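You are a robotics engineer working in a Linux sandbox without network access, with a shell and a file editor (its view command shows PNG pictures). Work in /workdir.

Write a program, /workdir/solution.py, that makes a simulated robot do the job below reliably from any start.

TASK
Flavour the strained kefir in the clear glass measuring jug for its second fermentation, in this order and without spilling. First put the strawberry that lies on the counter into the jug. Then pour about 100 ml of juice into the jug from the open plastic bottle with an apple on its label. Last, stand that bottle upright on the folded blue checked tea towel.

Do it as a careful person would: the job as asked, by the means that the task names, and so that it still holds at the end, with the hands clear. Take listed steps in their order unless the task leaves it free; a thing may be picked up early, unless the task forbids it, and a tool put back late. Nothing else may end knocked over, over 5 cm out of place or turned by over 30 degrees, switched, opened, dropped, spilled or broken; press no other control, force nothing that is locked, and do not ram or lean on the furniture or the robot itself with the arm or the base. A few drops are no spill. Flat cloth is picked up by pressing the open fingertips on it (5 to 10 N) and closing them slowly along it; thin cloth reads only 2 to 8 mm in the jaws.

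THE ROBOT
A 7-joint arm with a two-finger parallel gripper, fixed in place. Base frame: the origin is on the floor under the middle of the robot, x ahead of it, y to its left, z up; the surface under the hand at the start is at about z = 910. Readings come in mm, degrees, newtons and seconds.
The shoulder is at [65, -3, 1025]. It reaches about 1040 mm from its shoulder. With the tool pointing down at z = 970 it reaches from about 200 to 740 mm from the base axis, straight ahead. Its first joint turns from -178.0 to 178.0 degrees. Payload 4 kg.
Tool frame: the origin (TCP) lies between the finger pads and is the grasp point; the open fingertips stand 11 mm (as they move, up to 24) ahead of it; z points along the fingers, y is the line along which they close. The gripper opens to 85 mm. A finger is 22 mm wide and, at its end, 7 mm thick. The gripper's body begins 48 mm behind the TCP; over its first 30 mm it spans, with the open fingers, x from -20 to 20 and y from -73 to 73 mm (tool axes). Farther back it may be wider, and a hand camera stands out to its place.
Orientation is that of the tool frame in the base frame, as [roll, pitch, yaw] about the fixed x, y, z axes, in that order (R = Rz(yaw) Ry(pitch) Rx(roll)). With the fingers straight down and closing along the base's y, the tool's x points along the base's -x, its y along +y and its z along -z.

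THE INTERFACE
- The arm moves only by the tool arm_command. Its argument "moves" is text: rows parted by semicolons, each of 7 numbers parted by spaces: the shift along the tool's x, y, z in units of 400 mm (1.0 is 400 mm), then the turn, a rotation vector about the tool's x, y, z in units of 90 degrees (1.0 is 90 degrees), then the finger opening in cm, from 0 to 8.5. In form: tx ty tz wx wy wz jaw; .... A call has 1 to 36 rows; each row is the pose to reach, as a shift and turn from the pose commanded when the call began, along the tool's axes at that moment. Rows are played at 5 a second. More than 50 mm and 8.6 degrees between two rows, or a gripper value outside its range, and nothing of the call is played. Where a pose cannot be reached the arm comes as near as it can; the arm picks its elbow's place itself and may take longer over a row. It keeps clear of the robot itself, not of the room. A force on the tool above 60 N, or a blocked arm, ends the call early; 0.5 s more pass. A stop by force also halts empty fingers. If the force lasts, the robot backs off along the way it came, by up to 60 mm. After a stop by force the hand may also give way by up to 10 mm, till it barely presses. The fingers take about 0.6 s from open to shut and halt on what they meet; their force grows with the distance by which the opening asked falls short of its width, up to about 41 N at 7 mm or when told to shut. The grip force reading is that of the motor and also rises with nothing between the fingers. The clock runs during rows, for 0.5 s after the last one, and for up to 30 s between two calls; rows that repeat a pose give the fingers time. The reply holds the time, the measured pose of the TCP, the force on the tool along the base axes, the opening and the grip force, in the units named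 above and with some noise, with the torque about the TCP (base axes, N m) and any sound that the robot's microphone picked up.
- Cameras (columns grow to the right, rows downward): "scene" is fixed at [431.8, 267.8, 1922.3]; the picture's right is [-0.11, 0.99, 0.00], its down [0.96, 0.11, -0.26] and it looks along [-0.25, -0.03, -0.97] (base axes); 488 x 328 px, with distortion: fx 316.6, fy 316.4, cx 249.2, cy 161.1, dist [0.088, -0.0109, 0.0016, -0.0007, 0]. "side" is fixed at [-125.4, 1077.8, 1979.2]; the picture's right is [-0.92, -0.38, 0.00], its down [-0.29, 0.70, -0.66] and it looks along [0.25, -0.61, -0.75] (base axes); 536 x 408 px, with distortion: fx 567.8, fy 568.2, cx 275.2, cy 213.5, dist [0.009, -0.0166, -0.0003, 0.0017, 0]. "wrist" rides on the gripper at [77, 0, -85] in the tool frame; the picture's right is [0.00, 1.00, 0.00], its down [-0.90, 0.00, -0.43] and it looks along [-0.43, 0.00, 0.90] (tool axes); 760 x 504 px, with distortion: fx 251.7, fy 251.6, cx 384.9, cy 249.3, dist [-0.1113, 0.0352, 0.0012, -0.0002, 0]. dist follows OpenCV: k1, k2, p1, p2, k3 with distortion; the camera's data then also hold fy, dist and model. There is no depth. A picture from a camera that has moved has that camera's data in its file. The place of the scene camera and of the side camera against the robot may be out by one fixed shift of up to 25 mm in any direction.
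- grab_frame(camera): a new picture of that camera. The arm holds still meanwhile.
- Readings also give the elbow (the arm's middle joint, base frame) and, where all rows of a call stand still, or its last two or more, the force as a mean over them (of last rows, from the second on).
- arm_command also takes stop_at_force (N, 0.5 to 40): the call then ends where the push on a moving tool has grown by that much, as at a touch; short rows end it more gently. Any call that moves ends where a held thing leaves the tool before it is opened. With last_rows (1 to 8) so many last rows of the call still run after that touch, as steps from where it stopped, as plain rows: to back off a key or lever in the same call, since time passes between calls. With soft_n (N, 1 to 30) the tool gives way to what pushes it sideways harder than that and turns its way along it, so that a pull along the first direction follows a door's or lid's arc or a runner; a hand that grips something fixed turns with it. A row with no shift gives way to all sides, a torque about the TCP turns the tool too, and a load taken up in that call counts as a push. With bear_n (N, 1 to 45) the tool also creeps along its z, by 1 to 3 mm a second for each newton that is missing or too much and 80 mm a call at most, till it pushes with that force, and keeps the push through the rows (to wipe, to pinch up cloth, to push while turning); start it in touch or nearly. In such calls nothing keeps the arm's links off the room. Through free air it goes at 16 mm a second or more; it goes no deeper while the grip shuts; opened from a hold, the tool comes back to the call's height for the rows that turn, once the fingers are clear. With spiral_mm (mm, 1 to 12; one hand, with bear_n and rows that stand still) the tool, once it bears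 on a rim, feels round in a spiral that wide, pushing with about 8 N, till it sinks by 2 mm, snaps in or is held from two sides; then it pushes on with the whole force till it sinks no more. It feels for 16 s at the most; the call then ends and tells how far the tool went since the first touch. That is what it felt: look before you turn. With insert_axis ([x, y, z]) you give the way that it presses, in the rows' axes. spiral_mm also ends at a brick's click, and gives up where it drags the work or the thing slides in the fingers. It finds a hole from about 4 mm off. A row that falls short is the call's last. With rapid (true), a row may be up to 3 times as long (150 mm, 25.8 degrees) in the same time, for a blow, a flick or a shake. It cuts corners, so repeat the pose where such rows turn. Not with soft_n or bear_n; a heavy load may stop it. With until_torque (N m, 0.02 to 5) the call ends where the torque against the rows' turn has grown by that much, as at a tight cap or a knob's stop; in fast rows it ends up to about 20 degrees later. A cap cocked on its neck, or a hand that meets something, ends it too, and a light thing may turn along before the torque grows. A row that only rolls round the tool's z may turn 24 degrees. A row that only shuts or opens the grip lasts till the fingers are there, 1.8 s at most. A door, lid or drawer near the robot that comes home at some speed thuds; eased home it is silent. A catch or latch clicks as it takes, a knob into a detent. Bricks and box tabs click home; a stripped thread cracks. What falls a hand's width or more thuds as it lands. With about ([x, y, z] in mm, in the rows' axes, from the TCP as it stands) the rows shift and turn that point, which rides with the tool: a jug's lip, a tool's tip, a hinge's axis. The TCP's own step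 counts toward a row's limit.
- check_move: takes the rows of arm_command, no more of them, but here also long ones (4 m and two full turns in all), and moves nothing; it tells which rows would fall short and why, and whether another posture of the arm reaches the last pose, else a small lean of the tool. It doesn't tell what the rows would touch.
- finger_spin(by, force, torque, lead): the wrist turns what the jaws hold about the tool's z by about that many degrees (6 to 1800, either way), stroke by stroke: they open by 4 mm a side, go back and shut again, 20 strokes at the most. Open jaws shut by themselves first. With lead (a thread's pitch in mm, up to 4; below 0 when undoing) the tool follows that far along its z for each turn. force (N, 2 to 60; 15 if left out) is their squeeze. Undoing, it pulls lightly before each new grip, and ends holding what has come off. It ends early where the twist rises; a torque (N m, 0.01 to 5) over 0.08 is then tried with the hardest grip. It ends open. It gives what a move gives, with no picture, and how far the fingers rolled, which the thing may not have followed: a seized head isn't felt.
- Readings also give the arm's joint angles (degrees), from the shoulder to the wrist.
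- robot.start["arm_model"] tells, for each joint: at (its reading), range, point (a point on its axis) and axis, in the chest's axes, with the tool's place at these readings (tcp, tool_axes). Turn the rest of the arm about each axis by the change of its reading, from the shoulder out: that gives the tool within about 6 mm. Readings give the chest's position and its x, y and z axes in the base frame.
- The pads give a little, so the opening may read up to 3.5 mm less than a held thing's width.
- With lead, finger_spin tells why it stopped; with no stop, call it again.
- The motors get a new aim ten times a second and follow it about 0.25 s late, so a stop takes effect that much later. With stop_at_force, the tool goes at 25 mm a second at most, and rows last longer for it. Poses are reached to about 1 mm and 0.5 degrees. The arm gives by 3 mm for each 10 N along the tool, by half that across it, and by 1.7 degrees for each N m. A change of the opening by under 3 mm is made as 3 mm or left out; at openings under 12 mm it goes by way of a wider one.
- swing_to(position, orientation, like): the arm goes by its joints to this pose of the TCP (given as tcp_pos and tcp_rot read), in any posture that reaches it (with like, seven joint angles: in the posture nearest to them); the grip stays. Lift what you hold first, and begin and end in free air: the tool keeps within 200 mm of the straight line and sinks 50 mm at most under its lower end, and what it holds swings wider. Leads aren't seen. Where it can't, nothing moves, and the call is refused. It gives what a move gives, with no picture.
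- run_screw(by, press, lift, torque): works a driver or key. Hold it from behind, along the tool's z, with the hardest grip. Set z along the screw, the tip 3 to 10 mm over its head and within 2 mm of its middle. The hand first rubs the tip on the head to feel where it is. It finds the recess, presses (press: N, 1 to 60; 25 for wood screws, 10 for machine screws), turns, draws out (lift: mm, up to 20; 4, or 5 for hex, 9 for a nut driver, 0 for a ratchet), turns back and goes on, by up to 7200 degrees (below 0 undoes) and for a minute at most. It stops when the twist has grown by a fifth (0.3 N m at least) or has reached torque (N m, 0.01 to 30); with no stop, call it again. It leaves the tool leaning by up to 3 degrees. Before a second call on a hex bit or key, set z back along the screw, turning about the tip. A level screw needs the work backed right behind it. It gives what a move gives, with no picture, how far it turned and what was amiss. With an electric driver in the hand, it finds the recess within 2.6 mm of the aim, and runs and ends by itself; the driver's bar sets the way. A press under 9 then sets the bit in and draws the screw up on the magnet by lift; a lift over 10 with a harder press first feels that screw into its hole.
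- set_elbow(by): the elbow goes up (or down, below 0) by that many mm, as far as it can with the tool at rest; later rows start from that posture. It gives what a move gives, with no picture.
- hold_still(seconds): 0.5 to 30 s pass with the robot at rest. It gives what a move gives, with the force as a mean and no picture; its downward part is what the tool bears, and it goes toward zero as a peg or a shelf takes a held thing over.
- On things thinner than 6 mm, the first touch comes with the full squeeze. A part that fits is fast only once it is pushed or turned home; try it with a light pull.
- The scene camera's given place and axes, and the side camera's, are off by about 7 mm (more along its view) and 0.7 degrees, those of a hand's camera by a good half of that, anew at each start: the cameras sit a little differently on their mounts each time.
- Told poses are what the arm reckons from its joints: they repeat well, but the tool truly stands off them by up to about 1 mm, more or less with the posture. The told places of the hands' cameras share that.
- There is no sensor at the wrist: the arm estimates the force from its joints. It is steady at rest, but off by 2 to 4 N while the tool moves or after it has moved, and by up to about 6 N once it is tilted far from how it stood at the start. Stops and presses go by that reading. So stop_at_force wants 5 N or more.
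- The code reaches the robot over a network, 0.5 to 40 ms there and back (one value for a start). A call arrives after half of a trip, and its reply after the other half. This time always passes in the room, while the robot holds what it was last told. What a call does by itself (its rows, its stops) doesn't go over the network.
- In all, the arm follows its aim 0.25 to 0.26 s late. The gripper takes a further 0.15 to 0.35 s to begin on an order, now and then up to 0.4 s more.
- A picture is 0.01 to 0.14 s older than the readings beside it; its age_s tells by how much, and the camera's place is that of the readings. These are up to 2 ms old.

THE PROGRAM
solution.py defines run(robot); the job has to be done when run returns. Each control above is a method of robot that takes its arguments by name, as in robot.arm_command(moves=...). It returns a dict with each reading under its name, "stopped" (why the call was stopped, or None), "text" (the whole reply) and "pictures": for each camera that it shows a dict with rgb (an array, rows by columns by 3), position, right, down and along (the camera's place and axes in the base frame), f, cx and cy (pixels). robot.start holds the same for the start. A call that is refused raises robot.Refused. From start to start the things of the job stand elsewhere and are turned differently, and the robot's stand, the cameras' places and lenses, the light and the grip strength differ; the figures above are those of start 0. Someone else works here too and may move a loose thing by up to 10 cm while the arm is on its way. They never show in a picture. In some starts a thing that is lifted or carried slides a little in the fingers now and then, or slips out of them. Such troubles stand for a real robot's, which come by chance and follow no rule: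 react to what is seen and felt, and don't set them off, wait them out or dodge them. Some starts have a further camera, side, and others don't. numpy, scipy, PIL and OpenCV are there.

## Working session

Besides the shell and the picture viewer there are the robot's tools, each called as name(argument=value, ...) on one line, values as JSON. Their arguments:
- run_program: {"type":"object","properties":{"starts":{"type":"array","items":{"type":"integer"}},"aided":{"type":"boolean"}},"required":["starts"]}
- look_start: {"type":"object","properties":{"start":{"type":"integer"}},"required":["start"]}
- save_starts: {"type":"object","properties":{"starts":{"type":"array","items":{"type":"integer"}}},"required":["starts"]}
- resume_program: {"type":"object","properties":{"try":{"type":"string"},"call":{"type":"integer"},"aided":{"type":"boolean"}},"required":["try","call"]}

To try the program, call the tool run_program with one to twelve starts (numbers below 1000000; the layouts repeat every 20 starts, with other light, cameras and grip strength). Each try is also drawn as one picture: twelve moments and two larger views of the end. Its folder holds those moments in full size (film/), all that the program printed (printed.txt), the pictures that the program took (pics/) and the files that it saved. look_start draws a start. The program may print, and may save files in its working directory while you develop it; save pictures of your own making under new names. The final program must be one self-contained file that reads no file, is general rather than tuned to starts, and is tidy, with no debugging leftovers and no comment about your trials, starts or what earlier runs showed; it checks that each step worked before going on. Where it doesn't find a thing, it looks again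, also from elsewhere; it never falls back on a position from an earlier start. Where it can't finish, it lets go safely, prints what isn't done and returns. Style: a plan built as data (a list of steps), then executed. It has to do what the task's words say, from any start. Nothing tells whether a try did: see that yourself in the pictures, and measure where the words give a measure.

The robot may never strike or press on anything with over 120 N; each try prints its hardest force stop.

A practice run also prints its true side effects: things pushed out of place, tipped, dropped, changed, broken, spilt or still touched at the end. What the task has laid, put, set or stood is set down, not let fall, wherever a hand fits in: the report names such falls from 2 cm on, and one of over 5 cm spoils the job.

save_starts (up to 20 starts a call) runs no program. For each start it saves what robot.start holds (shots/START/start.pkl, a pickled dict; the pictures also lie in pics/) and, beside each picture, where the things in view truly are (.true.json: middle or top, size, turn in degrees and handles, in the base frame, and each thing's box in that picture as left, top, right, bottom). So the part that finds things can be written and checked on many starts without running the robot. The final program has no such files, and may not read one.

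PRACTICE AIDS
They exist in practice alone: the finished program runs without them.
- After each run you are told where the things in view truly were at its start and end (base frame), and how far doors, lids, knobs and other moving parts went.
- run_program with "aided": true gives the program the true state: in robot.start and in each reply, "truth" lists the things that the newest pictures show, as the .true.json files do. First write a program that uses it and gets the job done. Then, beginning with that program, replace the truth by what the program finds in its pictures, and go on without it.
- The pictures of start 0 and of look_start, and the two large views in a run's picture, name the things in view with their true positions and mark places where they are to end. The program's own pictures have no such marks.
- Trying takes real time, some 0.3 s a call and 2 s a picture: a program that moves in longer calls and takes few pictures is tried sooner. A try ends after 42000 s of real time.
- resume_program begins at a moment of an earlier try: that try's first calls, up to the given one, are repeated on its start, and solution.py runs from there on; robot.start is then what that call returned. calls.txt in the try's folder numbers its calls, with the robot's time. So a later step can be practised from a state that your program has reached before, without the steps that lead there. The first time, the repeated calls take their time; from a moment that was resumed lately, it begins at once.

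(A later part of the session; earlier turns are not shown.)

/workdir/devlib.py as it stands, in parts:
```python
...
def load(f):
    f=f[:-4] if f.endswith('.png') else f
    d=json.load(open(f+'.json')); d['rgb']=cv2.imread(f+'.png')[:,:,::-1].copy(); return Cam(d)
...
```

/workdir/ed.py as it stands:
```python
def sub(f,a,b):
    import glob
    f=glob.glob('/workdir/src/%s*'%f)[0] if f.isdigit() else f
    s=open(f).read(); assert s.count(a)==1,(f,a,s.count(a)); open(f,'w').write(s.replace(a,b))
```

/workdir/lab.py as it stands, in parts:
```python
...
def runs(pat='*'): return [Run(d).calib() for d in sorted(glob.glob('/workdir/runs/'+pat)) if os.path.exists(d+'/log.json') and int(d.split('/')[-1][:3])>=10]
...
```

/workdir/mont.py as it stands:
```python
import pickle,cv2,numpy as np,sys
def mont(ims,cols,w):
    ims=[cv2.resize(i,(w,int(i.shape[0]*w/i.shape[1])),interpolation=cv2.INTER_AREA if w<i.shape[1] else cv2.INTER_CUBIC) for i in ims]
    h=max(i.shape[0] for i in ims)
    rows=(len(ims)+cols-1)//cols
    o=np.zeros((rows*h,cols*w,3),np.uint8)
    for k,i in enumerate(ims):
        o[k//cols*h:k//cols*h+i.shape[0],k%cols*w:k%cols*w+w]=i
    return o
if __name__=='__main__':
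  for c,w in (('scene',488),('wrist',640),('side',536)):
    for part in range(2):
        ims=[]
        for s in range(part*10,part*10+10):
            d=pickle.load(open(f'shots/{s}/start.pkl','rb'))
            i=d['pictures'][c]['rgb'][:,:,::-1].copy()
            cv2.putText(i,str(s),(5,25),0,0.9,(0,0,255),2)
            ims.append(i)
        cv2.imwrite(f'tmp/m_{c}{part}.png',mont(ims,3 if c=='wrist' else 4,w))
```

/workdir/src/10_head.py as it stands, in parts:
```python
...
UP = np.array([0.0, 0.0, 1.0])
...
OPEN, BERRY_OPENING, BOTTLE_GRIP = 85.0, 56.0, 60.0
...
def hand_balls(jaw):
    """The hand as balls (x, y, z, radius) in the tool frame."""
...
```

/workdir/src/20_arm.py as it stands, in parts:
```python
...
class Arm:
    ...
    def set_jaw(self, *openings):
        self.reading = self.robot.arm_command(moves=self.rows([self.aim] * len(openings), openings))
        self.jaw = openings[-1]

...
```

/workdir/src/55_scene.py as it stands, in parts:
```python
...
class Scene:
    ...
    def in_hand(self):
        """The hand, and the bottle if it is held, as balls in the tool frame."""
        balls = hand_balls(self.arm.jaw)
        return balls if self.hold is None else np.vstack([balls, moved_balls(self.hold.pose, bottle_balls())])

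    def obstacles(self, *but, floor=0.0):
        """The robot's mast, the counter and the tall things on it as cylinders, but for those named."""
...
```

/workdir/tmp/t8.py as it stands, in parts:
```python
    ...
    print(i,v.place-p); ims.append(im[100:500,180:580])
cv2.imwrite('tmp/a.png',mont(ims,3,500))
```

```bash
cd /workdir; cat src/60* src/70*
```

```text
# ---------------------------------------------------------------- the steps

SURVEYS = (((-40, -6, 28, 62), 80), ((-55, -25, 10, 45, 68), 68), ((-45, -20, 5, 30, 55), 88))
# For a close look at each thing: the height to aim at, the distance and the dip.
VIEWPOINTS = {"strawberry": (BERRY_MIDDLE, 260, 80), "jug": (KEFIR_HEIGHT, 280, 80),
              "bottle": (LABEL_TOP, 270, 50), "towel": (TOWEL_HEIGHT, 380, 70)}


class Job(Scene):
    """The steps of the job, and how far it has come."""

    def __init__(self, robot):
        super().__init__(Arm(robot))
        self.surveys = itertools.cycle(SURVEYS)
        self.calibrated = False
        self.carried, self.taken_from = None, None
        self.way_out = []
        self.berry_in_jug, self.bottle_on_towel = False, False
        self.first_level, self.level = None, None
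        self.weighed, self.poured = 0.0, 0.0

    # ---- looking

    def view_of(self, picture):
        balls = [hand_balls(self.arm.jaw)]
        if self.carried == "strawberry":
            balls.append([(0, 0, 12, 24)])
        if self.hold:
            balls.append(moved_balls(self.hold.pose, bottle_core()))
        return View(picture, self.rig, moved_balls(self.arm.measured(), np.vstack(balls)))

    def look(self):
        view = self.view_of(self.arm.robot.grab_frame(camera="wrist")["pictures"]["wrist"])
        if self.hold:
            self.hold.follow(view, self.arm.measured())
        return view

    def missing(self):
        settled = (self.carried, "strawberry" if self.berry_in_jug else None)
        return [name for name in FINDERS if name not in self.things and name not in settled]

    def search(self, name, views, patch):
        """Looks for a thing on a patch of the counter, and notes its place. Returns whether it was found."""
        if name != "bottle" and "bottle" in self.things:
            views = [view.without(moved_balls(pose(self.things["bottle"].place), bottle_core())) for view in views]
        rise = (15 * self.berry_in_jug + self.poured) / JUG_ML_PER_MM
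        found = find_jug(views, patch, rise) if name == "jug" else FINDERS[name](views, patch)
        if found:
            self.things[name] = found
            if name == "strawberry" and "jug" in self.things:
                self.berry_in_jug = apart(found.place, self.things["jug"].place) < KEFIR_RADIUS + 5
        return found is not None

    def spot(self, name, view, swivel=0):
        """Finds a thing anew near where it was. Returns whether it was found."""
        before = self.things[name]
        tracked = track_bottle(view, before, swivel) if name == "bottle" else None
        if tracked and apart(tracked.place, before.place) < 10:
            self.things[name] = tracked
            return True
        patch = Patch(before.place, 270 if name == "towel" else 200, 1.5, before.place[2])
        patch.wanted = patch.within(before.place, 130)
        return self.search(name, [view], patch)

    def locate(self, name):
        """Has a close look at a thing, if need be from several sides, and at the tall things near it."""
        height, distance, dip = VIEWPOINTS[name]
        place = self.things[name].place
        near = [other for other in ("bottle", "jug")
                if other != name and other in self.things and apart(self.things[other].place, place) < 300]
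        for further, aside in ((0, 0), (70, 30), (140, -30)):
            try:
                choice = self.viewpoint(name, place + height * UP, distance + further, dip, aside)
            except Setback:
                continue
            self.arm.travel(choice.joints, self.obstacles())
            view = self.look()
            for other in near:
                self.spot(other, view)
            if self.spot(name, view, swivel=45):
                return
        del self.things[name]
        raise Setback(f"the {name} is no longer where it was")

    def survey(self):
        """Looks over the counter from high up, works out how the hand's camera sits, and finds what is missing."""
        self.put_back()
        azimuths, dip = next(self.surveys)
        views = [self.view_of(self.arm.reading["pictures"]["wrist"])] if self.arm.reading is self.arm.robot.start else []
        cylinders = self.obstacles(floor=0 if "bottle" in self.things else BOTTLE_HEIGHT + 20)
        for azimuth in azimuths if self.outward(self.arm.aim[:3, 3]) < 20 else azimuths[::-1]:
            target = self.model.base + 500 * heading(azimuth) + self.rig.counter * UP
            self.arm.travel(self.model.posture(looking_at(target, 500, azimuth, dip)), cylinders)
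            views.append(self.look())
        if not self.calibrated:
            calibrate(self.rig, views)
            self.calibrated = True
        patch = Patch((420, 60), 760, 2.5, self.rig.counter)
        patch.wanted = patch.within(self.model.base, 830) & ~patch.within(self.model.base, 230)
        unseen = [name for name in self.missing() if not self.search(name, views, patch)]
        if unseen:
            raise Setback(f"not seen: {', '.join(unseen)}")

    # ---- getting there and away

    def approach(self, name, choice):
        """Goes along the chosen poses to a thing. It looks from each but the last, and corrects the next by that."""
        planned = self.things[name]
        self.arm.travel(choice.joints, self.obstacles())
        for count, goal in enumerate(choice.poses):
            if apart(self.things[name].place, planned.place) > 12:
                raise Setback(f"the {name} has been moved")
            self.go(shifted(goal, self.things[name].place - planned.place), step=12, angle=4)
            self.way_out = [earlier[:3, 3] - goal[:3, 3] for earlier in choice.poses[:count]][::-1]
            if goal is not choice.poses[-1] and not self.spot(name, self.look()):
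                self.leave()
                self.locate(name)
                raise Setback(f"the {name} was out of sight")

    def go(self, *waypoints, **options):
        """Moves, and checks that the arm got there and still has what it carries."""
        arrived = self.arm.move(*waypoints, **options)
        self.check_grip()
        if not arrived:
            raise Setback(f"the arm did not get through ({self.arm.reading['stopped'] or 'out of reach'})")

    def leave(self):
        """Takes the hand back out to free air."""
        start, way, self.way_out = self.arm.aim, self.way_out, []
        if way:
            self.arm.move(*(shifted(start, shift) for shift in way), step=15)

    def check_grip(self):
        """Notices when the carried thing has left the fingers. It is then looked for under the hand."""
        name, reading = self.carried, self.arm.reading
        if name is None or reading["grip_force"] > 0.7 and reading["gripper_width"] > self.arm.jaw + 0.2:
            return
        self.things[name] = self.taken_from._replace(place=np.append(self.arm.measured()[:2, 3], self.rig.counter))
        back = -100 * self.arm.aim[:3, 2]
        self.carried, self.hold, self.way_out = None, None, [back, back + 100 * UP] if self.hold else self.way_out
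        raise Setback(f"the {name} has slipped out of the fingers")

    def recover(self):
        """After a setback: opens an empty hand and takes it out to free air."""
        with contextlib.suppress(Setback):
            if self.carried:
                self.arm.wait(0.5)
                self.check_grip()
        if not self.carried and self.arm.jaw < BERRY_OPENING:
            self.arm.set_jaw(self.arm.jaw + 8)
        elif not self.carried and self.arm.jaw > BERRY_OPENING:
            self.arm.set_jaw(OPEN)
        self.leave()

    def put_back(self):
        """Sets a held bottle down where it was taken from."""
        if self.carried == "bottle":
            self.set_down(self.taken_from.place, *self.setting_down(self.taken_from.place))

    def let_go(self):
        """Sets down whatever is in the hand, where it was taken from."""
        self.put_back()
        if self.carried == "strawberry":
            self.things["strawberry"] = self.taken_from
            choice = self.berry_grasp()
            self.arm.travel(choice.joints, self.obstacles())
            self.arm.move(*choice.poses, step=12, stop_at_force=7)
            self.arm.set_jaw(BERRY_OPENING)
            self.carried = None
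            self.arm.move(*choice.poses[-2::-1])

    # ---- the strawberry

    def pick_berry(self):
        self.arm.set_jaw(BERRY_OPENING)
        self.locate("strawberry")
        if self.berry_in_jug:
            return
        self.approach("strawberry", self.berry_grasp())
        for width in np.arange(39, 22, -1.5):
            self.arm.set_jaw(width + 3.5, width)
            if self.arm.reading["grip_force"] > BERRY_GRIP:
                break
        else:
            raise Setback("the fingers missed the strawberry")
        self.carried, self.taken_from = "strawberry", self.things.pop("strawberry")
        self.leave()
        self.check_grip()

    def put_berry(self):
        self.approach("jug", self.berry_release())
        self.arm.set_jaw(self.arm.jaw + 7)
        self.carried = None
        self.leave()
        self.things["strawberry"] = Thing(self.things["jug"].place, None)
        if not (self.spot("strawberry", self.look()) and self.berry_in_jug):
            self.locate("strawberry")

    # ---- the bottle

    def take_bottle(self):
        self.arm.set_jaw(OPEN)
        self.locate("bottle")
        self.approach("bottle", self.bottle_grasp())
        self.arm.set_jaw(74, BOTTLE_GRIP)
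        if not BOTTLE_GRIP + 1.5 < self.arm.reading["gripper_width"] < 76:
            raise Setback("the fingers did not close on the bottle's faces")
        view, tool, place = self.look(), self.arm.measured(), self.things["bottle"].place
        azimuth = bearing(tool[:3, 2])
        across = heading(azimuth + 90)
        self.hold = Hold(view, tool, pose(place - across * (across @ (place - tool[:3, 3]))) @ turn("z", azimuth))
        self.carried, self.taken_from = "bottle", self.things.pop("bottle")
        self.level = self.hold.level(view, tool)
        if not self.poured:
            self.first_level = self.level
        self.go(shifted(self.arm.aim, 10 * UP), step=5)
        self.go(self.carrying(place, azimuth), step=15)
        self.way_out = []
        self.look()
        self.check_hold()

    def check_hold(self):
        """Sets the bottle down for a new grip once it has slid too far."""
        if not self.hold.is_firm():
            self.put_back()
            raise Setback("the bottle has slid in the fingers")

    def carry_to(self, goal):
        self.go(*self.way_to(goal), step=25, angle=5)

    def peek(self, name, stance=None, azimuth=None):
        """Looks past the held bottle at a thing, if need be from elsewhere too, and checks that it has not moved."""
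        planned, tilt = self.things[name], safe_tilt(onset_tilt(self.level))
        target = planned.place + VIEWPOINTS[name][0] * UP
        for wider, aside in ((0.0, 0), (0.35, -25), (0.5, 25)):
            if wider or not stance:
                stance = self.peeking_stance(target, (stance.azimuth if stance else azimuth) + aside, tilt, wider)
            self.carry_to(self.peeking(target, stance, tilt, wider))
            if self.spot(name, self.look()):
                if wider or apart(self.things[name].place, planned.place) > 20:
                    raise Setback(f"the {name} has been moved")
                return
        del self.things[name]
        raise Setback(f"the {name} is no longer where it was")

    def pour(self):
        onset = onset_tilt(self.level)
        stance = self.pouring_stance(onset)
        self.peek("jug", stance)
        self.check_hold()
        tilts = np.linspace(safe_tilt(onset), onset - 7, 8)
        try:
            self.go(*(self.pouring(stance, tilt) for tilt in tilts), step=15)
            self.look()
            self.meter(stance, tilts[-1], onset + 14)
        finally:
            if self.hold:
                self.arm.move(*(self.pouring(stance, tilt) for tilt in tilts[::-1]), step=20)
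                self.arm.move(self.way_to(self.arm.aim)[0], step=20, angle=4)
        self.arm.wait(2.0)
        self.check_grip()
        self.level = self.hold.level(self.look(), self.arm.measured())
        if self.level and self.first_level:
            by_level = (self.first_level - self.level) * BOTTLE_ML_PER_MM
            self.poured = (by_level + self.weighed) / 2 if abs(by_level - self.weighed) < 35 else by_level
            self.weighed = self.poured

    def meter(self, stance, first, last):
        """Tilts the bottle on bit by bit, and weighs what runs out, until that is enough."""
        gauge = Gauge(JUICE_WANTED - self.poured)
        tilt = first
        try:
            while tilt < last and not gauge.enough():
                tilt += gauge.next_step()
                self.go(self.pouring(stance, tilt))
                gauge.moved()
                while not (gauge.enough() or gauge.sluggish()):
                    self.arm.wait(0.5)
                    self.check_grip()
                    gauge.add(self.arm.reading["clock"], self.arm.reading["mean force"])
        finally:
            self.weighed = self.poured = self.poured + gauge.final()

    def set_down(self, place, azimuth, way):
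        """Stands the held bottle at a place, by touch, and takes the hand away."""
        self.carry_to(self.carrying(place, azimuth))
        self.hold.level(self.look(), self.arm.measured())
        self.way_out = [(CARRY_HEIGHT - 40) * UP]
        self.go(self.standing(place + 25 * UP, azimuth), step=15, angle=3)
        self.look()
        felt = not self.arm.move(self.standing(place - 22 * UP, azimuth), step=2.5, stop_at_force=7)
        self.check_grip()
        foot = (self.arm.measured() @ self.hold.pose)[:3, 3]
        if not felt or abs(foot[2] - place[2]) > 10:
            raise Setback("the bottle did not touch down at the expected height")
        self.arm.set_jaw(68, 74, OPEN)
        self.things["bottle"] = Thing(np.append(foot[:2], place[2]), azimuth)
        self.carried, self.hold, self.way_out = None, None, way
        self.leave()

    def stand_bottle(self):
        self.peek("towel", azimuth=self.setting_down(self.things["towel"].place + TOWEL_HEIGHT * UP)[0])
        place = self.things["towel"].place + TOWEL_HEIGHT * UP
        self.set_down(place, *self.setting_down(place))
        self.arm.move(shifted(self.arm.aim, 60 * UP), shifted(self.arm.aim, 60 * UP) @ turn("y", -30), step=20)
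        view = self.look()
        for name in [name for name in ("bottle", "towel") if not self.spot(name, view)]:
            self.locate(name)
        self.bottle_on_towel = apart(self.things["bottle"].place, self.things["towel"].place) < 42
        if not self.bottle_on_towel:
            raise Setback("the bottle does not stand well on the towel")


# ---------------------------------------------------------------- the plan

Step = namedtuple("Step", "task action done tries")

PLAN = [
    Step("find the things", Job.survey, lambda job: not job.missing(), 5),
    Step("pick up the strawberry", Job.pick_berry, lambda job: job.berry_in_jug or job.carried == "strawberry", 8),
    Step("put the strawberry into the jug", Job.put_berry, lambda job: job.berry_in_jug, 8),
    Step("pick up the bottle", Job.take_bottle, lambda job: job.bottle_on_towel or job.carried == "bottle", 8),
    Step("pour the juice", Job.pour, lambda job: job.poured > JUICE_WANTED - JUICE_SLACK, 6),
    Step("stand the bottle on the towel", Job.stand_bottle, lambda job: job.bottle_on_towel, 6),
]


def run(robot):
    """Always works on the first step that is not done, so that a setback leads back to the step that mends it."""
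    job, tries = Job(robot), Counter()
    while True:
        step = next((step for step in PLAN if not step.done(job)), None)
        if step is None:
            print(f"Done: the strawberry and about {job.poured:.0f} ml of juice are in the jug, "
                  "and the bottle stands on the towel.")
            return
        if tries[step.task] == step.tries:
            break
        tries[step.task] += 1
        try:
            step.action(job)
        except (Setback, robot.Refused) as trouble:
            print(f"Trying to {step.task}: {trouble}.")
            job.recover()
    try:
        job.let_go()
    except (Setback, robot.Refused) as trouble:
        print(f"Trying to let go: {trouble}.")
    print("Not done: " + "; ".join(step.task for step in PLAN if not step.done(job)) + ".")
```

```bash
cd /workdir; cat lab.py; ls dev; cat dev/spy.py dev/resume.py; cat brief.sh; cat ed.py; ls runs; ls tmp
```

```text
"""offline helpers on the real sources"""
import json,glob,pickle,os,sys,time
for _f in sorted(glob.glob('/workdir/src/*.py')): exec(compile(open(_f).read(),_f,'exec'))
np.set_printoptions(precision=1,suppress=True,linewidth=200)
from mont import mont
NAMES={'strawberry':'strawberry','jug':'glass measuring jug','bottle':'apple juice bottle','towel':'folded tea towel'}
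def picture(f):
    d=json.load(open(f[:-4]+'.json')); d['rgb']=cv2.imread(f)[:,:,::-1].copy(); return d
def tool_of(p,r): return pose(p,Rotation.from_euler('xyz',r,degrees=True).as_matrix())
def truth_thing(truth,name):
    t=truth[NAMES[name]]; p=np.array(t['centre'],float); p[2]=910
    if name=='jug': p-=16*heading(t['yaw'])
    return p,t['yaw']
class Run:
    def __init__(s,d):
        s.d=d; s.k=int(d.split('start')[-1]); s.log=json.load(open(d+'/log.json'))
        s.files=sorted(glob.glob(d+'/pics/*wrist.png'))
        s.first=s.files.pop(0); s.log=[l for l in s.log if l['cam']=='wrist']; s.rig=Rig(); s.cache={}
    def start_view(s):
        st=pickle.load(open(f'/workdir/shots/{s.k%20}/start.pkl','rb')); p=picture(s.first)
        return s.make(p,tool_of(st['tcp_pos'],st['tcp_rot']),85)
    def survey(s): return [s.start_view()]+[s.view(i) for i in s.where('survey')]
    def calib(s):
        f=s.d+'/rig.pkl'
        if os.path.exists(f): s.rig.__dict__.update(pickle.load(open(f,'rb')))
        else: calibrate(s.rig,s.survey()); pickle.dump(s.rig.__dict__,open(f,'wb'))
        return s
    def make(s,p,tool,jaw,extra=None):
        balls=hand_balls(jaw)
        if extra is not None: balls=np.vstack([balls,extra])
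        v=View(p,s.rig,moved_balls(tool,balls)); v.tool=tool; v.rgb=p['rgb']; return v
    def view(s,i,extra=None):
        l=s.log[i]
        v=s.make(picture(s.files[i]),tool_of(l['tcp'],l['rot']),l['jaw'],extra)
        v.log=l; v.name=s.d.split('/')[-1].replace('_start','s')+':%d'%i; return v
    def where(s,*who): return [i for i,l in enumerate(s.log) if all(w in l['who'] for w in who)]
def runs(pat='*'): return [Run(d).calib() for d in sorted(glob.glob('/workdir/runs/'+pat)) if os.path.exists(d+'/log.json') and int(d.split('/')[-1][:3])>=10]
def heat(s,lo,hi): return cv2.applyColorMap((ramp(s,lo,hi)*255).astype(np.uint8),cv2.COLORMAP_JET)[::-1]
def second(patch,s,p,r=25): return float(s[~patch.within(p,r)].max())
def plot(curves,xr,yr,w=600,h=400):
    im=np.full((h,w,3),255,np.uint8); cols=[(255,0,0),(0,160,0),(0,0,255),(0,160,200),(200,0,200),(0,0,0),(200,160,0),(120,120,120)]
    for x in np.linspace(*xr,11): u=int((x-xr[0])/(xr[1]-xr[0])*w); cv2.line(im,(u,0),(u,h),(220,)*3); cv2.putText(im,'%g'%round(x,2),(u,h-4),0,.4,(0,0,0))
    for y in np.linspace(*yr,6): v=int(h-(y-yr[0])/(yr[1]-yr[0])*h); cv2.line(im,(0,v),(w,v),(220,)*3); cv2.putText(im,'%g'%round(y,2),(0,v+12),0,.4,(0,0,0))
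    for k,(x,y,*n) in enumerate(curves):
        P=np.c_[(np.array(x)-xr[0])/(xr[1]-xr[0])*w,h-(np.array(y)-yr[0])/(yr[1]-yr[0])*h]
        cv2.polylines(im,[np.round(P).astype(np.int32)],False,cols[k%8],1,cv2.LINE_AA)
        if n: cv2.putText(im,str(n[0]),(w-90,15+14*k),0,.45,cols[k%8])
    return im
e1.py
e2.py
mast.py
resume.py
spy.py
import json,inspect,traceback,time
STATE={}; LOG=[]
NAMES={'strawberry':'strawberry','jug':'glass measuring jug','bottle':'apple juice bottle','towel':'folded tea towel'}
def _r(v): return [round(float(x),1) for x in v]
def true_thing(name):
    t=STATE['truth'].get(NAMES[name])
    if not t: return None
    p=np.array(t['centre'],float); p[2]=910
    if name=='jug': p-=16*heading(t['yaw'])
    return Thing(p,t['yaw'])
class Spy:
    def __init__(s,r):
        s._r=r; s.start=r.start; s.Refused=r.Refused; s.n=0; s.last=r.start; STATE['truth']={}; s.seen(r.start)
    def seen(s,rep):
        for t in rep.get('truth',[]) or []:
            o=STATE['truth'].get(t['name']); job=STATE.get('job')
            if o and np.linalg.norm(np.subtract(o['centre'],t['centre']))>2.5 and not (job and NAMES.get(job.carried)==t['name']):
                print('   TRUTH',t['name'],o['centre'],'->',t['centre'],t['yaw'],t['tilt'])
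            STATE['truth'][t['name']]=t
    def __getattr__(s,name):
        f=getattr(s._r,name)
        def call(**kw):
            who=[x.function for x in inspect.stack(0)[1:10] if x.function not in('<lambda>','<genexpr>','<listcomp>','<module>','call','run','play','move','must_move','swing','look','go','w')][:3]
            try: rep=f(**kw)
            except s._r.Refused as e:
                print('REFUSED',name,who,e); raise
            s.n+=1; s.seen(rep); job=STATE.get('job')
            if name=='grab_frame':
                LOG.append(dict(n=s.n,cam=kw['camera'],who=who,tcp=s.last['tcp_pos'],rot=s.last['tcp_rot'],jaw=job.arm.jaw,held=job.hold and job.hold.pose.tolist(),carried=job.carried,poured=job.poured,
                    truth={k:v for k,v in STATE['truth'].items()},now=[t['name'] for t in rep.get('truth',[]) or []]))
                json.dump(LOG,open('log.json','w')); print(s.n,'PIC',len(LOG)-1,*who)
            elif 'tcp_pos' in rep:
                s.last=rep
                extra=[l for l in rep['text'].split('\n') if not l.startswith(('chest','elbow','joint','tcp_','clock','wrist_force','mean force','moment','grip'))]
                print(s.n,name[:5],'/'.join(who),'t',rep['clock'],rep['tcp_pos'],'F',rep.get('mean force',rep['wrist_force']),'w',rep['gripper_width'],rep['grip_force'],'q',[round(v) for v in rep['joint angles']],*extra)
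            return rep
        return call
def _after(cls,fn,g):
    f=getattr(cls,fn)
    def w(self,*a,**k):
        out=f(self,*a,**k); g(self,out,*a,**k); return out
    setattr(cls,fn,w)
def _found(job,ok,name,*a,**k):
    t=true_thing(name); f=job.things.get(name)
    if not ok: print('   SEE',name,'NONE')
    else: print('   SEE',name,_r(f.place),f.yaw and round(f.yaw),*(('err',_r((f.place-t.place)[:2]),f.yaw and round(wrap(f.yaw-t.yaw))) if t else ()))
def _held(h,out,view,tool):
    t=STATE['truth'].get(NAMES['bottle']); B=tool@h.pose
    print('   HOLD',_r(h.pose[:3,3]),'score %.2f'%getattr(h,'score',0),'level',out and round(out,1),*(('err',_r(carry(np.linalg.inv(B),t['centre'])-116.5*UP),'tilt',round(np.degrees(np.arccos(min(1,B[2,2])))),t['tilt']) if t else ()))
_after(Job,'__init__',lambda job,o,r: STATE.update(job=job))
_after(Job,'spot',_found); _after(Job,'search',lambda j,ok,name,views,p: len(views)>1 and _found(j,ok,name))
_after(Hold,'follow',_held); _after(Hold,'level',_held)
_after(Job,'meter',lambda j,o,*a: print('   GAUGE',j.weighed,a[1:]))
_cal=calibrate
def calibrate(rig,views):
    _cal(rig,views); print('   RIG',_r(rig.mount[:3,3]),_r(Rotation.from_matrix(rig.mount[:3,:3]).as_rotvec(degrees=True)),round(rig.counter,1),rig.hue)
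_run=run
def run(robot):
    t=time.process_time()
    try: _run(Spy(robot))
    except Exception: print(traceback.format_exc())
    print('CPU',time.process_time()-t)
    print('\n'*3+' '*3000)
import pickle
def revive(robot,k,rig):
    """a Job in the middle of a try"""
    st=pickle.load(open(f'/workdir/shots/{k%20}/start.pkl','rb'))
    robot.start=dict(robot.start); robot.start.setdefault('arm_model',st['arm_model'])
    job=Job(robot); job.calibrated=True
    job.rig.mount=pose(rig[0],Rotation.from_rotvec(rig[1],degrees=True).as_matrix()); job.rig.counter=910.; job.rig.hue=np.array(rig[2])
    for t in json.load(open(f'/workdir/shots/{k%20}/pics/000_scene.true.json'))['things']: STATE['truth'].setdefault(t['name'],t)
    for n in NAMES: job.things[n]=true_thing(n)
    return job
def inhand(job,tag=''):
    t=STATE['truth'][NAMES['bottle']]; print('   INHAND',tag,_r(carry(np.linalg.inv(job.arm.measured()),t['centre'])),t['tilt'],job.arm.reading['gripper_width'],job.arm.reading['grip_force'])
#!/bin/bash
# short digest of a dev run
for d in "$@"; do echo "== $d"; grep -vE "^[0-9]+ (swing|hold_|arm_c|PIC)" $d/printed.txt | grep -v '^ *$' | sed 's/^ *//' | cut -c1-170; grep -E "stopped|out of reach|sound|thud" $d/printed.txt | sed -E 's/ q \[[^]]*\]//' | cut -c1-230; done
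def sub(f,a,b):
    import glob
    f=glob.glob('/workdir/src/%s*'%f)[0] if f.isdigit() else f
    s=open(f).read(); assert s.count(a)==1,(f,a,s.count(a)); open(f,'w').write(s.replace(a,b))
002_start1
003_start9
004_start9
005_start9
006_start9
007_start7
008_start0
008_start16
008_start8
009_start8
010_start0
010_start16
010_start8
011_start1
011_start9
012_start1
013_start1
014_start1
014_start16
014_start8
014_start9
015_start9
016_start1
017_start9
018_start1
019_start1
020_start1
a.png
b.png
m_scene0.png
m_scene1.png
m_side0.png
m_side1.png
m_wrist0.png
m_wrist1.png
t1.py
t2.py
t3.py
t4.py
t5.py
t6.py
t7.py
t8.py
```

```bash
cd /workdir; cat dev/e2.py; cat fake.py; cut -c1-200 runs/020_start1/printed.txt | head -40; python3 - <<'E'
import json
for k in range(20):
    T={t['name']:t for t in json.load(open(f'shots/{k}/pics/000_scene.true.json'))['things']}
    print(k,[ (n[:6],T[n]['size'],T[n].get('tilt')) for n in ('strawberry','apple juice bottle','glass measuring jug','folded tea towel') if n in T])
E
```

```text
def _run(robot):
    job=revive(robot,9,([0,0,0],[0,0,0],[.161,.362])); arm=job.arm
    ask=29.0 if arm.aim[0,3]<650 else 28
    for i in range(30):
        arm.set_jaw(42)
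        t=arm.reading['clock']; arm.set_jaw(ask); out=[(arm.reading['gripper_width'],arm.reading['grip_force'])]; dt=arm.reading['clock']-t
        arm.wait(0.5); out.append((arm.reading['gripper_width'],arm.reading['grip_force']))
        print('ASK',i,ask,'%.1f'%dt,out,'EVENT' if max(f for w,f in out)>7 else '')
        if out[-1][1]<4.0: ask-=(4.6-out[-1][1])/1.5
"""kinematic stand-in for the robot, to try the planner offline"""
import pickle,json,sys,time,io,contextlib,glob
for _f in sorted(glob.glob('/workdir/src/*.py')): exec(compile(open(_f).read(),_f,'exec'))
np.set_printoptions(precision=0,suppress=True,linewidth=200)
NAMES={'strawberry':'strawberry','jug':'glass measuring jug','bottle':'apple juice bottle','towel':'folded tea towel'}
W={}
class View:
    def __init__(s,*a): pass
    def without(s,b): return s
def calibrate(*a): pass
def truth(n): return W[n]
FINDERS={n:(lambda views,patch,n=n: truth(n)) for n in FINDERS}
def find_jug(v,p,r): return truth('jug')
def track_bottle(v,near,s): return truth('bottle')
class Hold:
    def __init__(s,view,tool,bottle): s.pose=np.linalg.inv(tool)@bottle; s.n=0
    def follow(s,*a): pass
    def is_firm(s): return True
    def level(s,*a): return W['level']-W['job'].weighed/5
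class Fake:
    class Refused(Exception): pass
    def __init__(s,k,jitter=None):
        s.start=pickle.load(open(f'/workdir/shots/{k}/start.pkl','rb')); s.m=Kinematics(s.start); s.q=np.array(s.start['joint angles']); s.t=0; s.jaw=85; s.margin=99
        T={t['name']:t for t in json.load(open(f'/workdir/shots/{k}/pics/000_scene.true.json'))['things']}
        for n in NAMES:
            t=T[NAMES[n]]; p=np.array(t['centre'],float); p[2]=910
            if n=='jug': p-=16*heading(t['yaw'])
            W[n]=Thing(p,t['yaw'])
        W['level']=110+k*2; s.ml=0
        if jitter: jitter(W)
    def rep(s,text='',stopped=None):
        T=s.m.forward(s.q)[0]; s.margin=min(s.margin,s.m.margin(s.q)); job=W['job']
        if job.carried=='strawberry': W['strawberry']=Thing(T[:3,3]*(1,1,0)+910*UP,0)
        if job.hold: B=T@job.hold.pose; W['bottle']=Thing(B[:3,3],bearing(B[:3,0]))
        w=68 if s.jaw==60 else max(s.jaw,32)
        return {'stopped':stopped,'text':text,'clock':s.t,'tcp_pos':T[:3,3],'tcp_rot':Rotation.from_matrix(T[:3,:3]).as_euler('xyz',degrees=True),'joint angles':s.q,'grip_force':5*(w>s.jaw),'gripper_width':w,'mean force':[0,0,s.ml/98],'pictures':s.start['pictures']}
    def grab_frame(s,camera): return s.rep()
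    def hold_still(s,seconds):
        s.t+=seconds+.5; job=W['job']
        if job.hold:
            tilt=np.degrees(np.arccos((s.m.forward(s.q)[0]@job.hold.pose)[2,2].clip(-1,1))); s.ml+=max(0,(tilt-onset_tilt(W['level']))*30-s.ml)*.15
        return s.rep()
    def swing_to(s,position,orientation,like): s.t+=abs(s.q-like).max()/18+.5; s.q=np.array(like); return s.rep()
    def arm_command(s,moves,**kw):
        T=s.m.forward(s.q)[0]; job=W['job']
        for r in moves.split(';'):
            v=np.array(r.split(),float); s.jaw=round(v[6]*10,2); s.t+=.2
            G=T@pose(v[:3]*400,Rotation.from_rotvec(v[3:6]*90,degrees=True).as_matrix())
            q=s.m.follow([G],s.q)
            if q is None: print('SHORT'); return s.rep('out of reach')
            s.q=q[0]; s.margin=min(s.margin,s.m.margin(s.q))
            if 'stop_at_force' in kw and job.hold and (G@job.hold.pose)[2,3]<927: return s.rep(stopped='force')
        s.t+=.5; return s.rep()
_i=Job.__init__
def _init(s,r): _i(s,r); W['job']=s
Job.__init__=_init
_ch=cheapest; OUT=[]
def cheapest(o,p):
    c=_ch(o,p); OUT.append('%s %.0f(%d)'%(p.split()[-1][:5],c[1].cost,sum(x is not None for x in o.values()))); return c
def trial(k,jitter=None):
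    f=Fake(k,jitter); OUT.clear(); t=time.time(); b=io.StringIO()
    with contextlib.redirect_stdout(b): run(f)
    print(k,'t=%.0f cpu=%.1f m=%.0f'%(f.t,time.time()-t,f.margin),*OUT[:12],b.getvalue().replace('\n','|').replace('the strawberry and about ','').split(' ml of')[0][:200],flush=True)
if __name__=='__main__':
    for k in (map(int,sys.argv[1:]) if len(sys.argv)>1 else range(20)): trial(k)
1 arm_c set_jaw/_run/_run_code t 37.6 [601.1, 176.7, 937.0] F [-0.55, 0.72, 0.44] w 41.9 0.0 q [19, 40, 2, 69, -1, 71, -17]
   TRUTH strawberry [600.0, 177.0, 925.0] -> [600.0, 174.0, 925.0] 14.0 1
2 arm_c set_jaw/_run/_run_code t 38.5 [601.1, 176.6, 937.2] F [-0.61, 0.67, 0.65] w 31.2 3.9 q [19, 40, 2, 68, -1, 71, -17]
3 hold_ wait/_run/_run_code t 39.5 [601.1, 176.7, 937.2] F [-0.63, 0.7, 0.82] w 31.2 3.6 q [19, 40, 2, 68, -1, 71, -17]
ASK 0 29.0 0.9 [(31.2, 3.9), (31.2, 3.6)] 
4 arm_c set_jaw/_run/_run_code t 40.6 [601.1, 176.7, 937.2] F [-0.57, 0.75, 0.58] w 41.6 0.0 q [19, 40, 2, 69, -1, 71, -17]
5 arm_c set_jaw/_run/_run_code t 41.7 [601.1, 176.6, 937.4] F [-0.56, 0.7, 0.55] w 31.2 5.3 q [19, 40, 2, 68, -1, 71, -17]
6 hold_ wait/_run/_run_code t 42.7 [601.1, 176.6, 937.4] F [-0.59, 0.84, 0.57] w 31.2 5.6 q [19, 40, 2, 68, -1, 71, -17]
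ASK 1 28.333333333333332 1.1 [(31.2, 5.3), (31.2, 5.6)] 
7 arm_c set_jaw/_run/_run_code t 43.8 [601.1, 176.6, 937.4] F [-0.6, 0.77, 0.5] w 42.4 0.1 q [19, 40, 2, 68, -1, 71, -17]
8 arm_c set_jaw/_run/_run_code t 45.3 [601.2, 176.6, 937.5] F [-0.6, 0.71, 0.58] w 31.2 4.6 q [19, 40, 2, 68, -1, 71, -17]
9 hold_ wait/_run/_run_code t 46.3 [601.2, 176.6, 937.5] F [-0.59, 0.86, 0.83] w 31.2 4.6 q [19, 40, 2, 68, -1, 71, -17]
ASK 2 28.333333333333332 1.5 [(31.2, 4.6), (31.2, 4.6)] 
10 arm_c set_jaw/_run/_run_code t 47.4 [601.1, 176.5, 936.4] F [-0.72, 0.66, 1.13] w 42.4 0.1 q [19, 40, 2, 69, -1, 71, -17]
11 arm_c set_jaw/_run/_run_code t 48.5 [601.2, 176.4, 936.6] F [-0.69, 0.54, 1.23] w 31.2 4.7 q [19, 40, 2, 69, -1, 71, -17]
12 hold_ wait/_run/_run_code t 49.5 [601.2, 176.5, 936.6] F [-0.61, 0.48, 1.52] w 31.2 5.4 q [19, 40, 2, 69, -1, 71, -17]
ASK 3 28.333333333333332 1.1 [(31.2, 4.7), (31.2, 5.4)] 
13 arm_c set_jaw/_run/_run_code t 50.6 [601.2, 176.4, 936.6] F [-0.68, 0.6, 1.19] w 42.4 0.1 q [19, 40, 2, 69, -1, 71, -17]
14 arm_c set_jaw/_run/_run_code t 51.8 [601.2, 176.5, 936.8] F [-0.74, 0.61, 1.15] w 30.7 5.4 q [19, 40, 2, 69, -1, 71, -17]
15 hold_ wait/_run/_run_code t 52.8 [601.2, 176.4, 936.8] F [-0.76, 0.75, 1.2] w 30.7 6.4 q [19, 40, 2, 69, -1, 71, -17]
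ASK 4 28.333333333333332 1.2 [(30.7, 5.4), (30.7, 6.4)] 
16 arm_c set_jaw/_run/_run_code t 53.9 [601.2, 176.4, 936.8] F [-0.75, 0.67, 1.11] w 41.9 0.0 q [19, 40, 2, 69, -1, 71, -17]
17 arm_c set_jaw/_run/_run_code t 55.0 [601.4, 176.5, 937.2] F [-0.75, 0.53, 1.25] w 31.2 5.6 q [19, 40, 2, 69, -1, 71, -17]
18 hold_ wait/_run/_run_code t 56.0 [601.4, 176.5, 937.2] F [-0.66, 0.44, 1.47] w 31.2 5.6 q [19, 40, 2, 69, -1, 71, -17]
ASK 5 28.333333333333332 1.1 [(31.2, 5.6), (31.2, 5.6)] 
19 arm_c set_jaw/_run/_run_code t 57.1 [601.3, 176.5, 937.2] F [-0.73, 0.54, 1.17] w 42.4 0.1 q [19, 40, 2, 69, -1, 71, -17]
20 arm_c set_jaw/_run/_run_code t 58.2 [601.4, 176.5, 937.3] F [-0.77, 0.56, 1.21] w 31.2 5.0 q [19, 40, 2, 69, -1, 71, -17]
21 hold_ wait/_run/_run_code t 59.2 [601.4, 176.5, 937.3] F [-0.75, 0.73, 1.41] w 31.2 4.3 q [19, 40, 2, 69, -1, 71, -17]
ASK 6 28.333333333333332 1.1 [(31.2, 5.0), (31.2, 4.3)] 
22 arm_c set_jaw/_run/_run_code t 60.3 [601.4, 176.5, 937.3] F [-0.77, 0.64, 1.15] w 42.4 0.1 q [19, 40, 2, 69, -1, 71, -17]
23 arm_c set_jaw/_run/_run_code t 61.4 [601.4, 176.4, 937.5] F [-0.77, 0.51, 1.19] w 31.2 4.8 q [19, 40, 2, 69, -1, 71, -17]
24 hold_ wait/_run/_run_code t 62.4 [601.4, 176.4, 937.5] F [-0.7, 0.42, 1.41] w 31.2 4.8 q [19, 40, 2, 69, -1, 71, -17]
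ASK 7 28.333333333333332 1.1 [(31.2, 4.8), (31.2, 4.8)] 
25 arm_c set_jaw/_run/_run_code t 63.5 [601.4, 176.4, 937.4] F [-0.75, 0.54, 1.15] w 42.4 0.0 q [19, 40, 2, 69, -1, 71, -17]
26 arm_c set_jaw/_run/_run_code t 64.6 [601.5, 176.5, 937.6] F [-0.89, 0.57, 1.45] w 30.7 6.1 q [19, 40, 2, 69, -1, 71, -17]
27 hold_ wait/_run/_run_code t 65.6 [601.5, 176.5, 937.6] F [-1.05, 0.76, 3.39] w 30.7 6.4 q [19, 40, 2, 69, -1, 71, -17]
ASK 8 28.333333333333332 1.1 [(30.7, 6.1), (30.7, 6.4)] 
28 arm_c set_jaw/_run/_run_code t 66.7 [601.4, 176.7, 936.4] F [-0.63, 0.73, 1.54] w 41.9 0.1 q [19, 40, 2, 69, -1, 71, -17]
29 arm_c set_jaw/_run/_run_code t 67.8 [601.4, 176.4, 937.6] F [-0.74, 0.79, 0.37] w 30.7 5.0 q [19, 40, 2, 69, -1, 71, -17]
30 hold_ wait/_run/_run_code t 68.8 [601.4, 176.4, 937.6] F [-0.46, 1.03, 1.19] w 30.7 5.2 q [19, 40, 2, 69, -1, 71, -17]
0 [('strawb', [39.0, 34.0, 29.0], 0), ('apple ', [74.0, 74.0, 233.0], 0), ('glass ', [181.0, 124.0, 96.0], 0), ('folded', [158.0, 164.0, 17.0], 0)]
1 [('strawb', [39.0, 34.0, 29.0], 0), ('apple ', [74.0, 74.0, 233.0], 0), ('glass ', [181.0, 124.0, 96.0], 0), ('folded', [158.0, 164.0, 17.0], 0)]
2 [('strawb', [39.0, 34.0, 29.0], 0), ('apple ', [74.0, 74.0, 233.0], 0), ('glass ', [181.0, 124.0, 96.0], 0), ('folded', [158.0, 164.0, 17.0], 0)]
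3 [('strawb', [39.0, 34.0, 29.0], 0), ('apple ', [74.0, 74.0, 233.0], 0), ('glass ', [181.0, 124.0, 96.0], 0), ('folded', [158.0, 164.0, 17.0], 0)]
4 [('strawb', [39.0, 34.0, 29.0], 0), ('apple ', [74.0, 74.0, 233.0], 0), ('glass ', [181.0, 124.0, 96.0], 0), ('folded', [158.0, 164.0, 17.0], 0)]
5 [('strawb', [39.0, 34.0, 29.0], 0), ('apple ', [74.0, 74.0, 233.0], 0), ('glass ', [181.0, 124.0, 96.0], 0), ('folded', [158.0, 164.0, 17.0], 0)]
6 [('strawb', [39.0, 34.0, 29.0], 0), ('apple ', [74.0, 74.0, 233.0], 0), ('glass ', [181.0, 124.0, 96.0], 0), ('folded', [158.0, 164.0, 17.0], 0)]
7 [('strawb', [39.0, 34.0, 29.0], 0), ('apple ', [74.0, 74.0, 233.0], 0), ('glass ', [181.0, 124.0, 96.0], 0), ('folded', [158.0, 164.0, 17.0], 0)]
8 [('strawb', [39.0, 34.0, 29.0], 0), ('apple ', [74.0, 74.0, 233.0], 0), ('glass ', [181.0, 124.0, 96.0], 0), ('folded', [158.0, 164.0, 17.0], 0)]
9 [('strawb', [39.0, 34.0, 29.0], 0), ('apple ', [74.0, 74.0, 233.0], 0), ('glass ', [181.0, 124.0, 96.0], 0), ('folded', [158.0, 164.0, 17.0], 0)]
10 [('strawb', [39.0, 34.0, 29.0], 0), ('apple ', [74.0, 74.0, 233.0], 0), ('glass ', [181.0, 124.0, 96.0], 0), ('folded', [158.0, 164.0, 17.0], 0)]
11 [('strawb', [39.0, 34.0, 29.0], 0), ('apple ', [74.0, 74.0, 233.0], 0), ('glass ', [181.0, 124.0, 96.0], 0), ('folded', [158.0, 164.0, 17.0], 0)]
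12 [('strawb', [39.0, 34.0, 29.0], 0), ('apple ', [74.0, 74.0, 233.0], 0), ('glass ', [181.0, 124.0, 96.0], 0), ('folded', [158.0, 164.0, 17.0], 0)]
13 [('strawb', [39.0, 34.0, 29.0], 0), ('apple ', [74.0, 74.0, 233.0], 0), ('glass ', [181.0, 124.0, 96.0], 0), ('folded', [158.0, 164.0, 17.0], 0)]
14 [('strawb', [39.0, 34.0, 29.0], 0), ('apple ', [74.0, 74.0, 233.0], 0), ('glass ', [181.0, 124.0, 96.0], 0), ('folded', [158.0, 164.0, 17.0], 0)]
15 [('strawb', [39.0, 34.0, 29.0], 0), ('apple ', [74.0, 74.0, 233.0], 0), ('glass ', [181.0, 124.0, 96.0], 0), ('folded', [158.0, 164.0, 17.0], 0)]
16 [('strawb', [39.0, 34.0, 29.0], 0), ('apple ', [74.0, 74.0, 233.0], 0), ('glass ', [181.0, 124.0, 96.0], 0), ('folded', [158.0, 164.0, 17.0], 0)]
17 [('strawb', [39.0, 34.0, 29.0], 0), ('apple ', [74.0, 74.0, 233.0], 0), ('glass ', [181.0, 124.0, 96.0], 0), ('folded', [158.0, 164.0, 17.0], 0)]
18 [('strawb', [39.0, 34.0, 29.0], 0), ('apple ', [74.0, 74.0, 233.0], 0), ('glass ', [181.0, 124.0, 96.0], 0), ('folded', [158.0, 164.0, 17.0], 0)]
19 [('strawb', [39.0, 34.0, 29.0], 0), ('apple ', [74.0, 74.0, 233.0], 0), ('glass ', [181.0, 124.0, 96.0], 0), ('folded', [158.0, 164.0, 17.0], 0)]
```

```bash
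cd /workdir; python3 - <<'E'
from ed import sub
sub('10','''OPEN, BERRY_OPENING, BOTTLE_GRIP = 85.0, 56.0, 60.0
BERRY_GRIP = 2.2
''','''OPEN, BERRY_OPENING, BERRY_GRIP, BOTTLE_GRIP = 85.0, 56.0, 28.3, 60.0
''')
sub('60','''        for width in np.arange(39, 22, -1.5):
            self.arm.set_jaw(width + 3.5, width)
            if self.arm.reading["grip_force"] > BERRY_GRIP:
                break
''','''        for width in (BERRY_GRIP, BERRY_GRIP - 3):
            self.arm.set_jaw(42)
            self.arm.set_jaw(width)
            if self.arm.reading["grip_force"] > 2:
                break
''')
sub('60','''        if name is None or reading["grip_force"] > 0.7 and reading["gripper_width"] > self.arm.jaw + 0.2:
''','''        if name is None or reading["grip_force"] > 0.7:
''')
sub('55','''cylinders, balls, options = self.obstacles("counter"), self.in_hand(), {}''','''cylinders, balls, options = self.obstacles("counter"), hand_balls(BERRY_GRIP), {}''')
sub('55','self.rig.counter + 4) * UP)','self.rig.counter + 5) * UP)')
E
cat > tmp/u1.py <<'E'
import sys; sys.path.insert(0,'/workdir')
from lab import *
for r in runs('014*'):
    print(r.d)
    for i,l in enumerate(r.log): print(i,l['who'],l['carried'],l['held'] is not None)
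E
python3 tmp/u1.py | head -70; cat mont.py mm.py
```

```text
/workdir/runs/014_start1
0 ['survey', '_run_code', '_run_module_as_main'] None False
1 ['survey', '_run_code', '_run_module_as_main'] None False
2 ['survey', '_run_code', '_run_module_as_main'] None False
3 ['survey', '_run_code', '_run_module_as_main'] None False
4 ['locate', 'pick_berry', '_run_code'] None False
5 ['approach', 'pick_berry', '_run_code'] None False
6 ['approach', 'pick_berry', '_run_code'] None False
7 ['approach', 'put_berry', '_run_code'] strawberry False
8 ['approach', 'put_berry', '_run_code'] strawberry False
9 ['put_berry', '_run_code', '_run_module_as_main'] None False
10 ['locate', 'take_bottle', '_run_code'] None False
11 ['approach', 'take_bottle', '_run_code'] None False
12 ['approach', 'take_bottle', '_run_code'] None False
13 ['approach', 'take_bottle', '_run_code'] None False
14 ['take_bottle', '_run_code', '_run_module_as_main'] None False
15 ['take_bottle', '_run_code', '_run_module_as_main'] bottle True
16 ['peek', 'pour', '_run_code'] bottle True
17 ['pour', '_run_code', '_run_module_as_main'] bottle True
18 ['pour', '_run_code', '_run_module_as_main'] bottle True
19 ['peek', 'stand_bottle', '_run_code'] bottle True
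20 ['set_down', 'stand_bottle', '_run_code'] bottle True
21 ['set_down', 'stand_bottle', '_run_code'] bottle True
22 ['stand_bottle', '_run_code', '_run_module_as_main'] None False
/workdir/runs/014_start16
0 ['survey', '_run_code', '_run_module_as_main'] None False
1 ['survey', '_run_code', '_run_module_as_main'] None False
2 ['survey', '_run_code', '_run_module_as_main'] None False
3 ['survey', '_run_code', '_run_module_as_main'] None False
4 ['locate', 'pick_berry', '_run_code'] None False
5 ['approach', 'pick_berry', '_run_code'] None False
6 ['approach', 'pick_berry', '_run_code'] None False
7 ['approach', 'put_berry', '_run_code'] strawberry False
8 ['approach', 'put_berry', '_run_code'] strawberry False
9 ['put_berry', '_run_code', '_run_module_as_main'] None False
10 ['locate', 'take_bottle', '_run_code'] None False
11 ['approach', 'take_bottle', '_run_code'] None False
12 ['approach', 'take_bottle', '_run_code'] None False
13 ['approach', 'take_bottle', '_run_code'] None False
14 ['take_bottle', '_run_code', '_run_module_as_main'] None False
15 ['take_bottle', '_run_code', '_run_module_as_main'] bottle True
16 ['peek', 'pour', '_run_code'] bottle True
17 ['pour', '_run_code', '_run_module_as_main'] bottle True
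18 ['pour', '_run_code', '_run_module_as_main'] bottle True
19 ['peek', 'stand_bottle', '_run_code'] bottle True
20 ['set_down', 'stand_bottle', '_run_code'] bottle True
21 ['set_down', 'stand_bottle', '_run_code'] bottle True
22 ['stand_bottle', '_run_code', '_run_module_as_main'] None False
23 ['locate', 'stand_bottle', '_run_code'] None False
/workdir/runs/014_start8
0 ['survey', '_run_code', '_run_module_as_main'] None False
1 ['survey', '_run_code', '_run_module_as_main'] None False
2 ['survey', '_run_code', '_run_module_as_main'] None False
3 ['survey', '_run_code', '_run_module_as_main'] None False
4 ['locate', 'pick_berry', '_run_code'] None False
5 ['approach', 'pick_berry', '_run_code'] None False
6 ['approach', 'pick_berry', '_run_code'] None False
7 ['approach', 'put_berry', '_run_code'] strawberry False
8 ['approach', 'put_berry', '_run_code'] strawberry False
9 ['put_berry', '_run_code', '_run_module_as_main'] None False
10 ['locate', 'take_bottle', '_run_code'] None False
11 ['approach', 'take_bottle', '_run_code'] None False
12 ['approach', 'take_bottle', '_run_code'] None False
13 ['approach', 'take_bottle', '_run_code'] None False
14 ['take_bottle', '_run_code', '_run_module_as_main'] None False
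15 ['take_bottle', '_run_code', '_run_module_as_main'] bottle True
16 ['peek', 'pour', '_run_code'] bottle True
17 ['pour', '_run_code', '_run_module_as_main'] bottle True
18 ['pour', '_run_code', '_run_module_as_main'] bottle True
19 ['peek', 'stand_bottle', '_run_code'] bottle True
import pickle,cv2,numpy as np,sys
def mont(ims,cols,w):
    ims=[cv2.resize(i,(w,int(i.shape[0]*w/i.shape[1])),interpolation=cv2.INTER_AREA if w<i.shape[1] else cv2.INTER_CUBIC) for i in ims]
    h=max(i.shape[0] for i in ims)
    rows=(len(ims)+cols-1)//cols
    o=np.zeros((rows*h,cols*w,3),np.uint8)
    for k,i in enumerate(ims):
        o[k//cols*h:k//cols*h+i.shape[0],k%cols*w:k%cols*w+w]=i
    return o
if __name__=='__main__':
  for c,w in (('scene',488),('wrist',640),('side',536)):
    for part in range(2):
        ims=[]
        for s in range(part*10,part*10+10):
            d=pickle.load(open(f'shots/{s}/start.pkl','rb'))
            i=d['pictures'][c]['rgb'][:,:,::-1].copy()
            cv2.putText(i,str(s),(5,25),0,0.9,(0,0,255),2)
            ims.append(i)
        cv2.imwrite(f'tmp/m_{c}{part}.png',mont(ims,3 if c=='wrist' else 4,w))
import sys,cv2
from mont import mont
# usage: mm.py out cols width files...
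ims=[]
for f in sys.argv[4:]:
    i=cv2.imread(f); cv2.putText(i,f.split('/')[-1][:-4],(5,20),0,0.6,(0,0,255),2); ims.append(i)
cv2.imwrite(sys.argv[1],mont(ims,int(sys.argv[2]),int(sys.argv[3])))
```

```bash
cd /workdir; cat > tmp/u1.py <<'E'
import sys; sys.path.insert(0,'/workdir')
from lab import *
ims=[]
for r in runs('014*'):
    a=[i for i,l in enumerate(r.log) if l['who'][0]=='take_bottle'][0]
    b=[i for i,l in enumerate(r.log) if l['who'][0]=='pour']
    for i in (a,b[0],b[1]):
        im=cv2.imread(r.files[i]); cv2.putText(im,'%s:%d'%(r.d[-7:],i),(5,25),0,.8,(0,0,255),2); ims.append(im)
cv2.imwrite('tmp/a.png',mont(ims,3,660))
E
python3 tmp/u1.py
```

```text
(no output)
```

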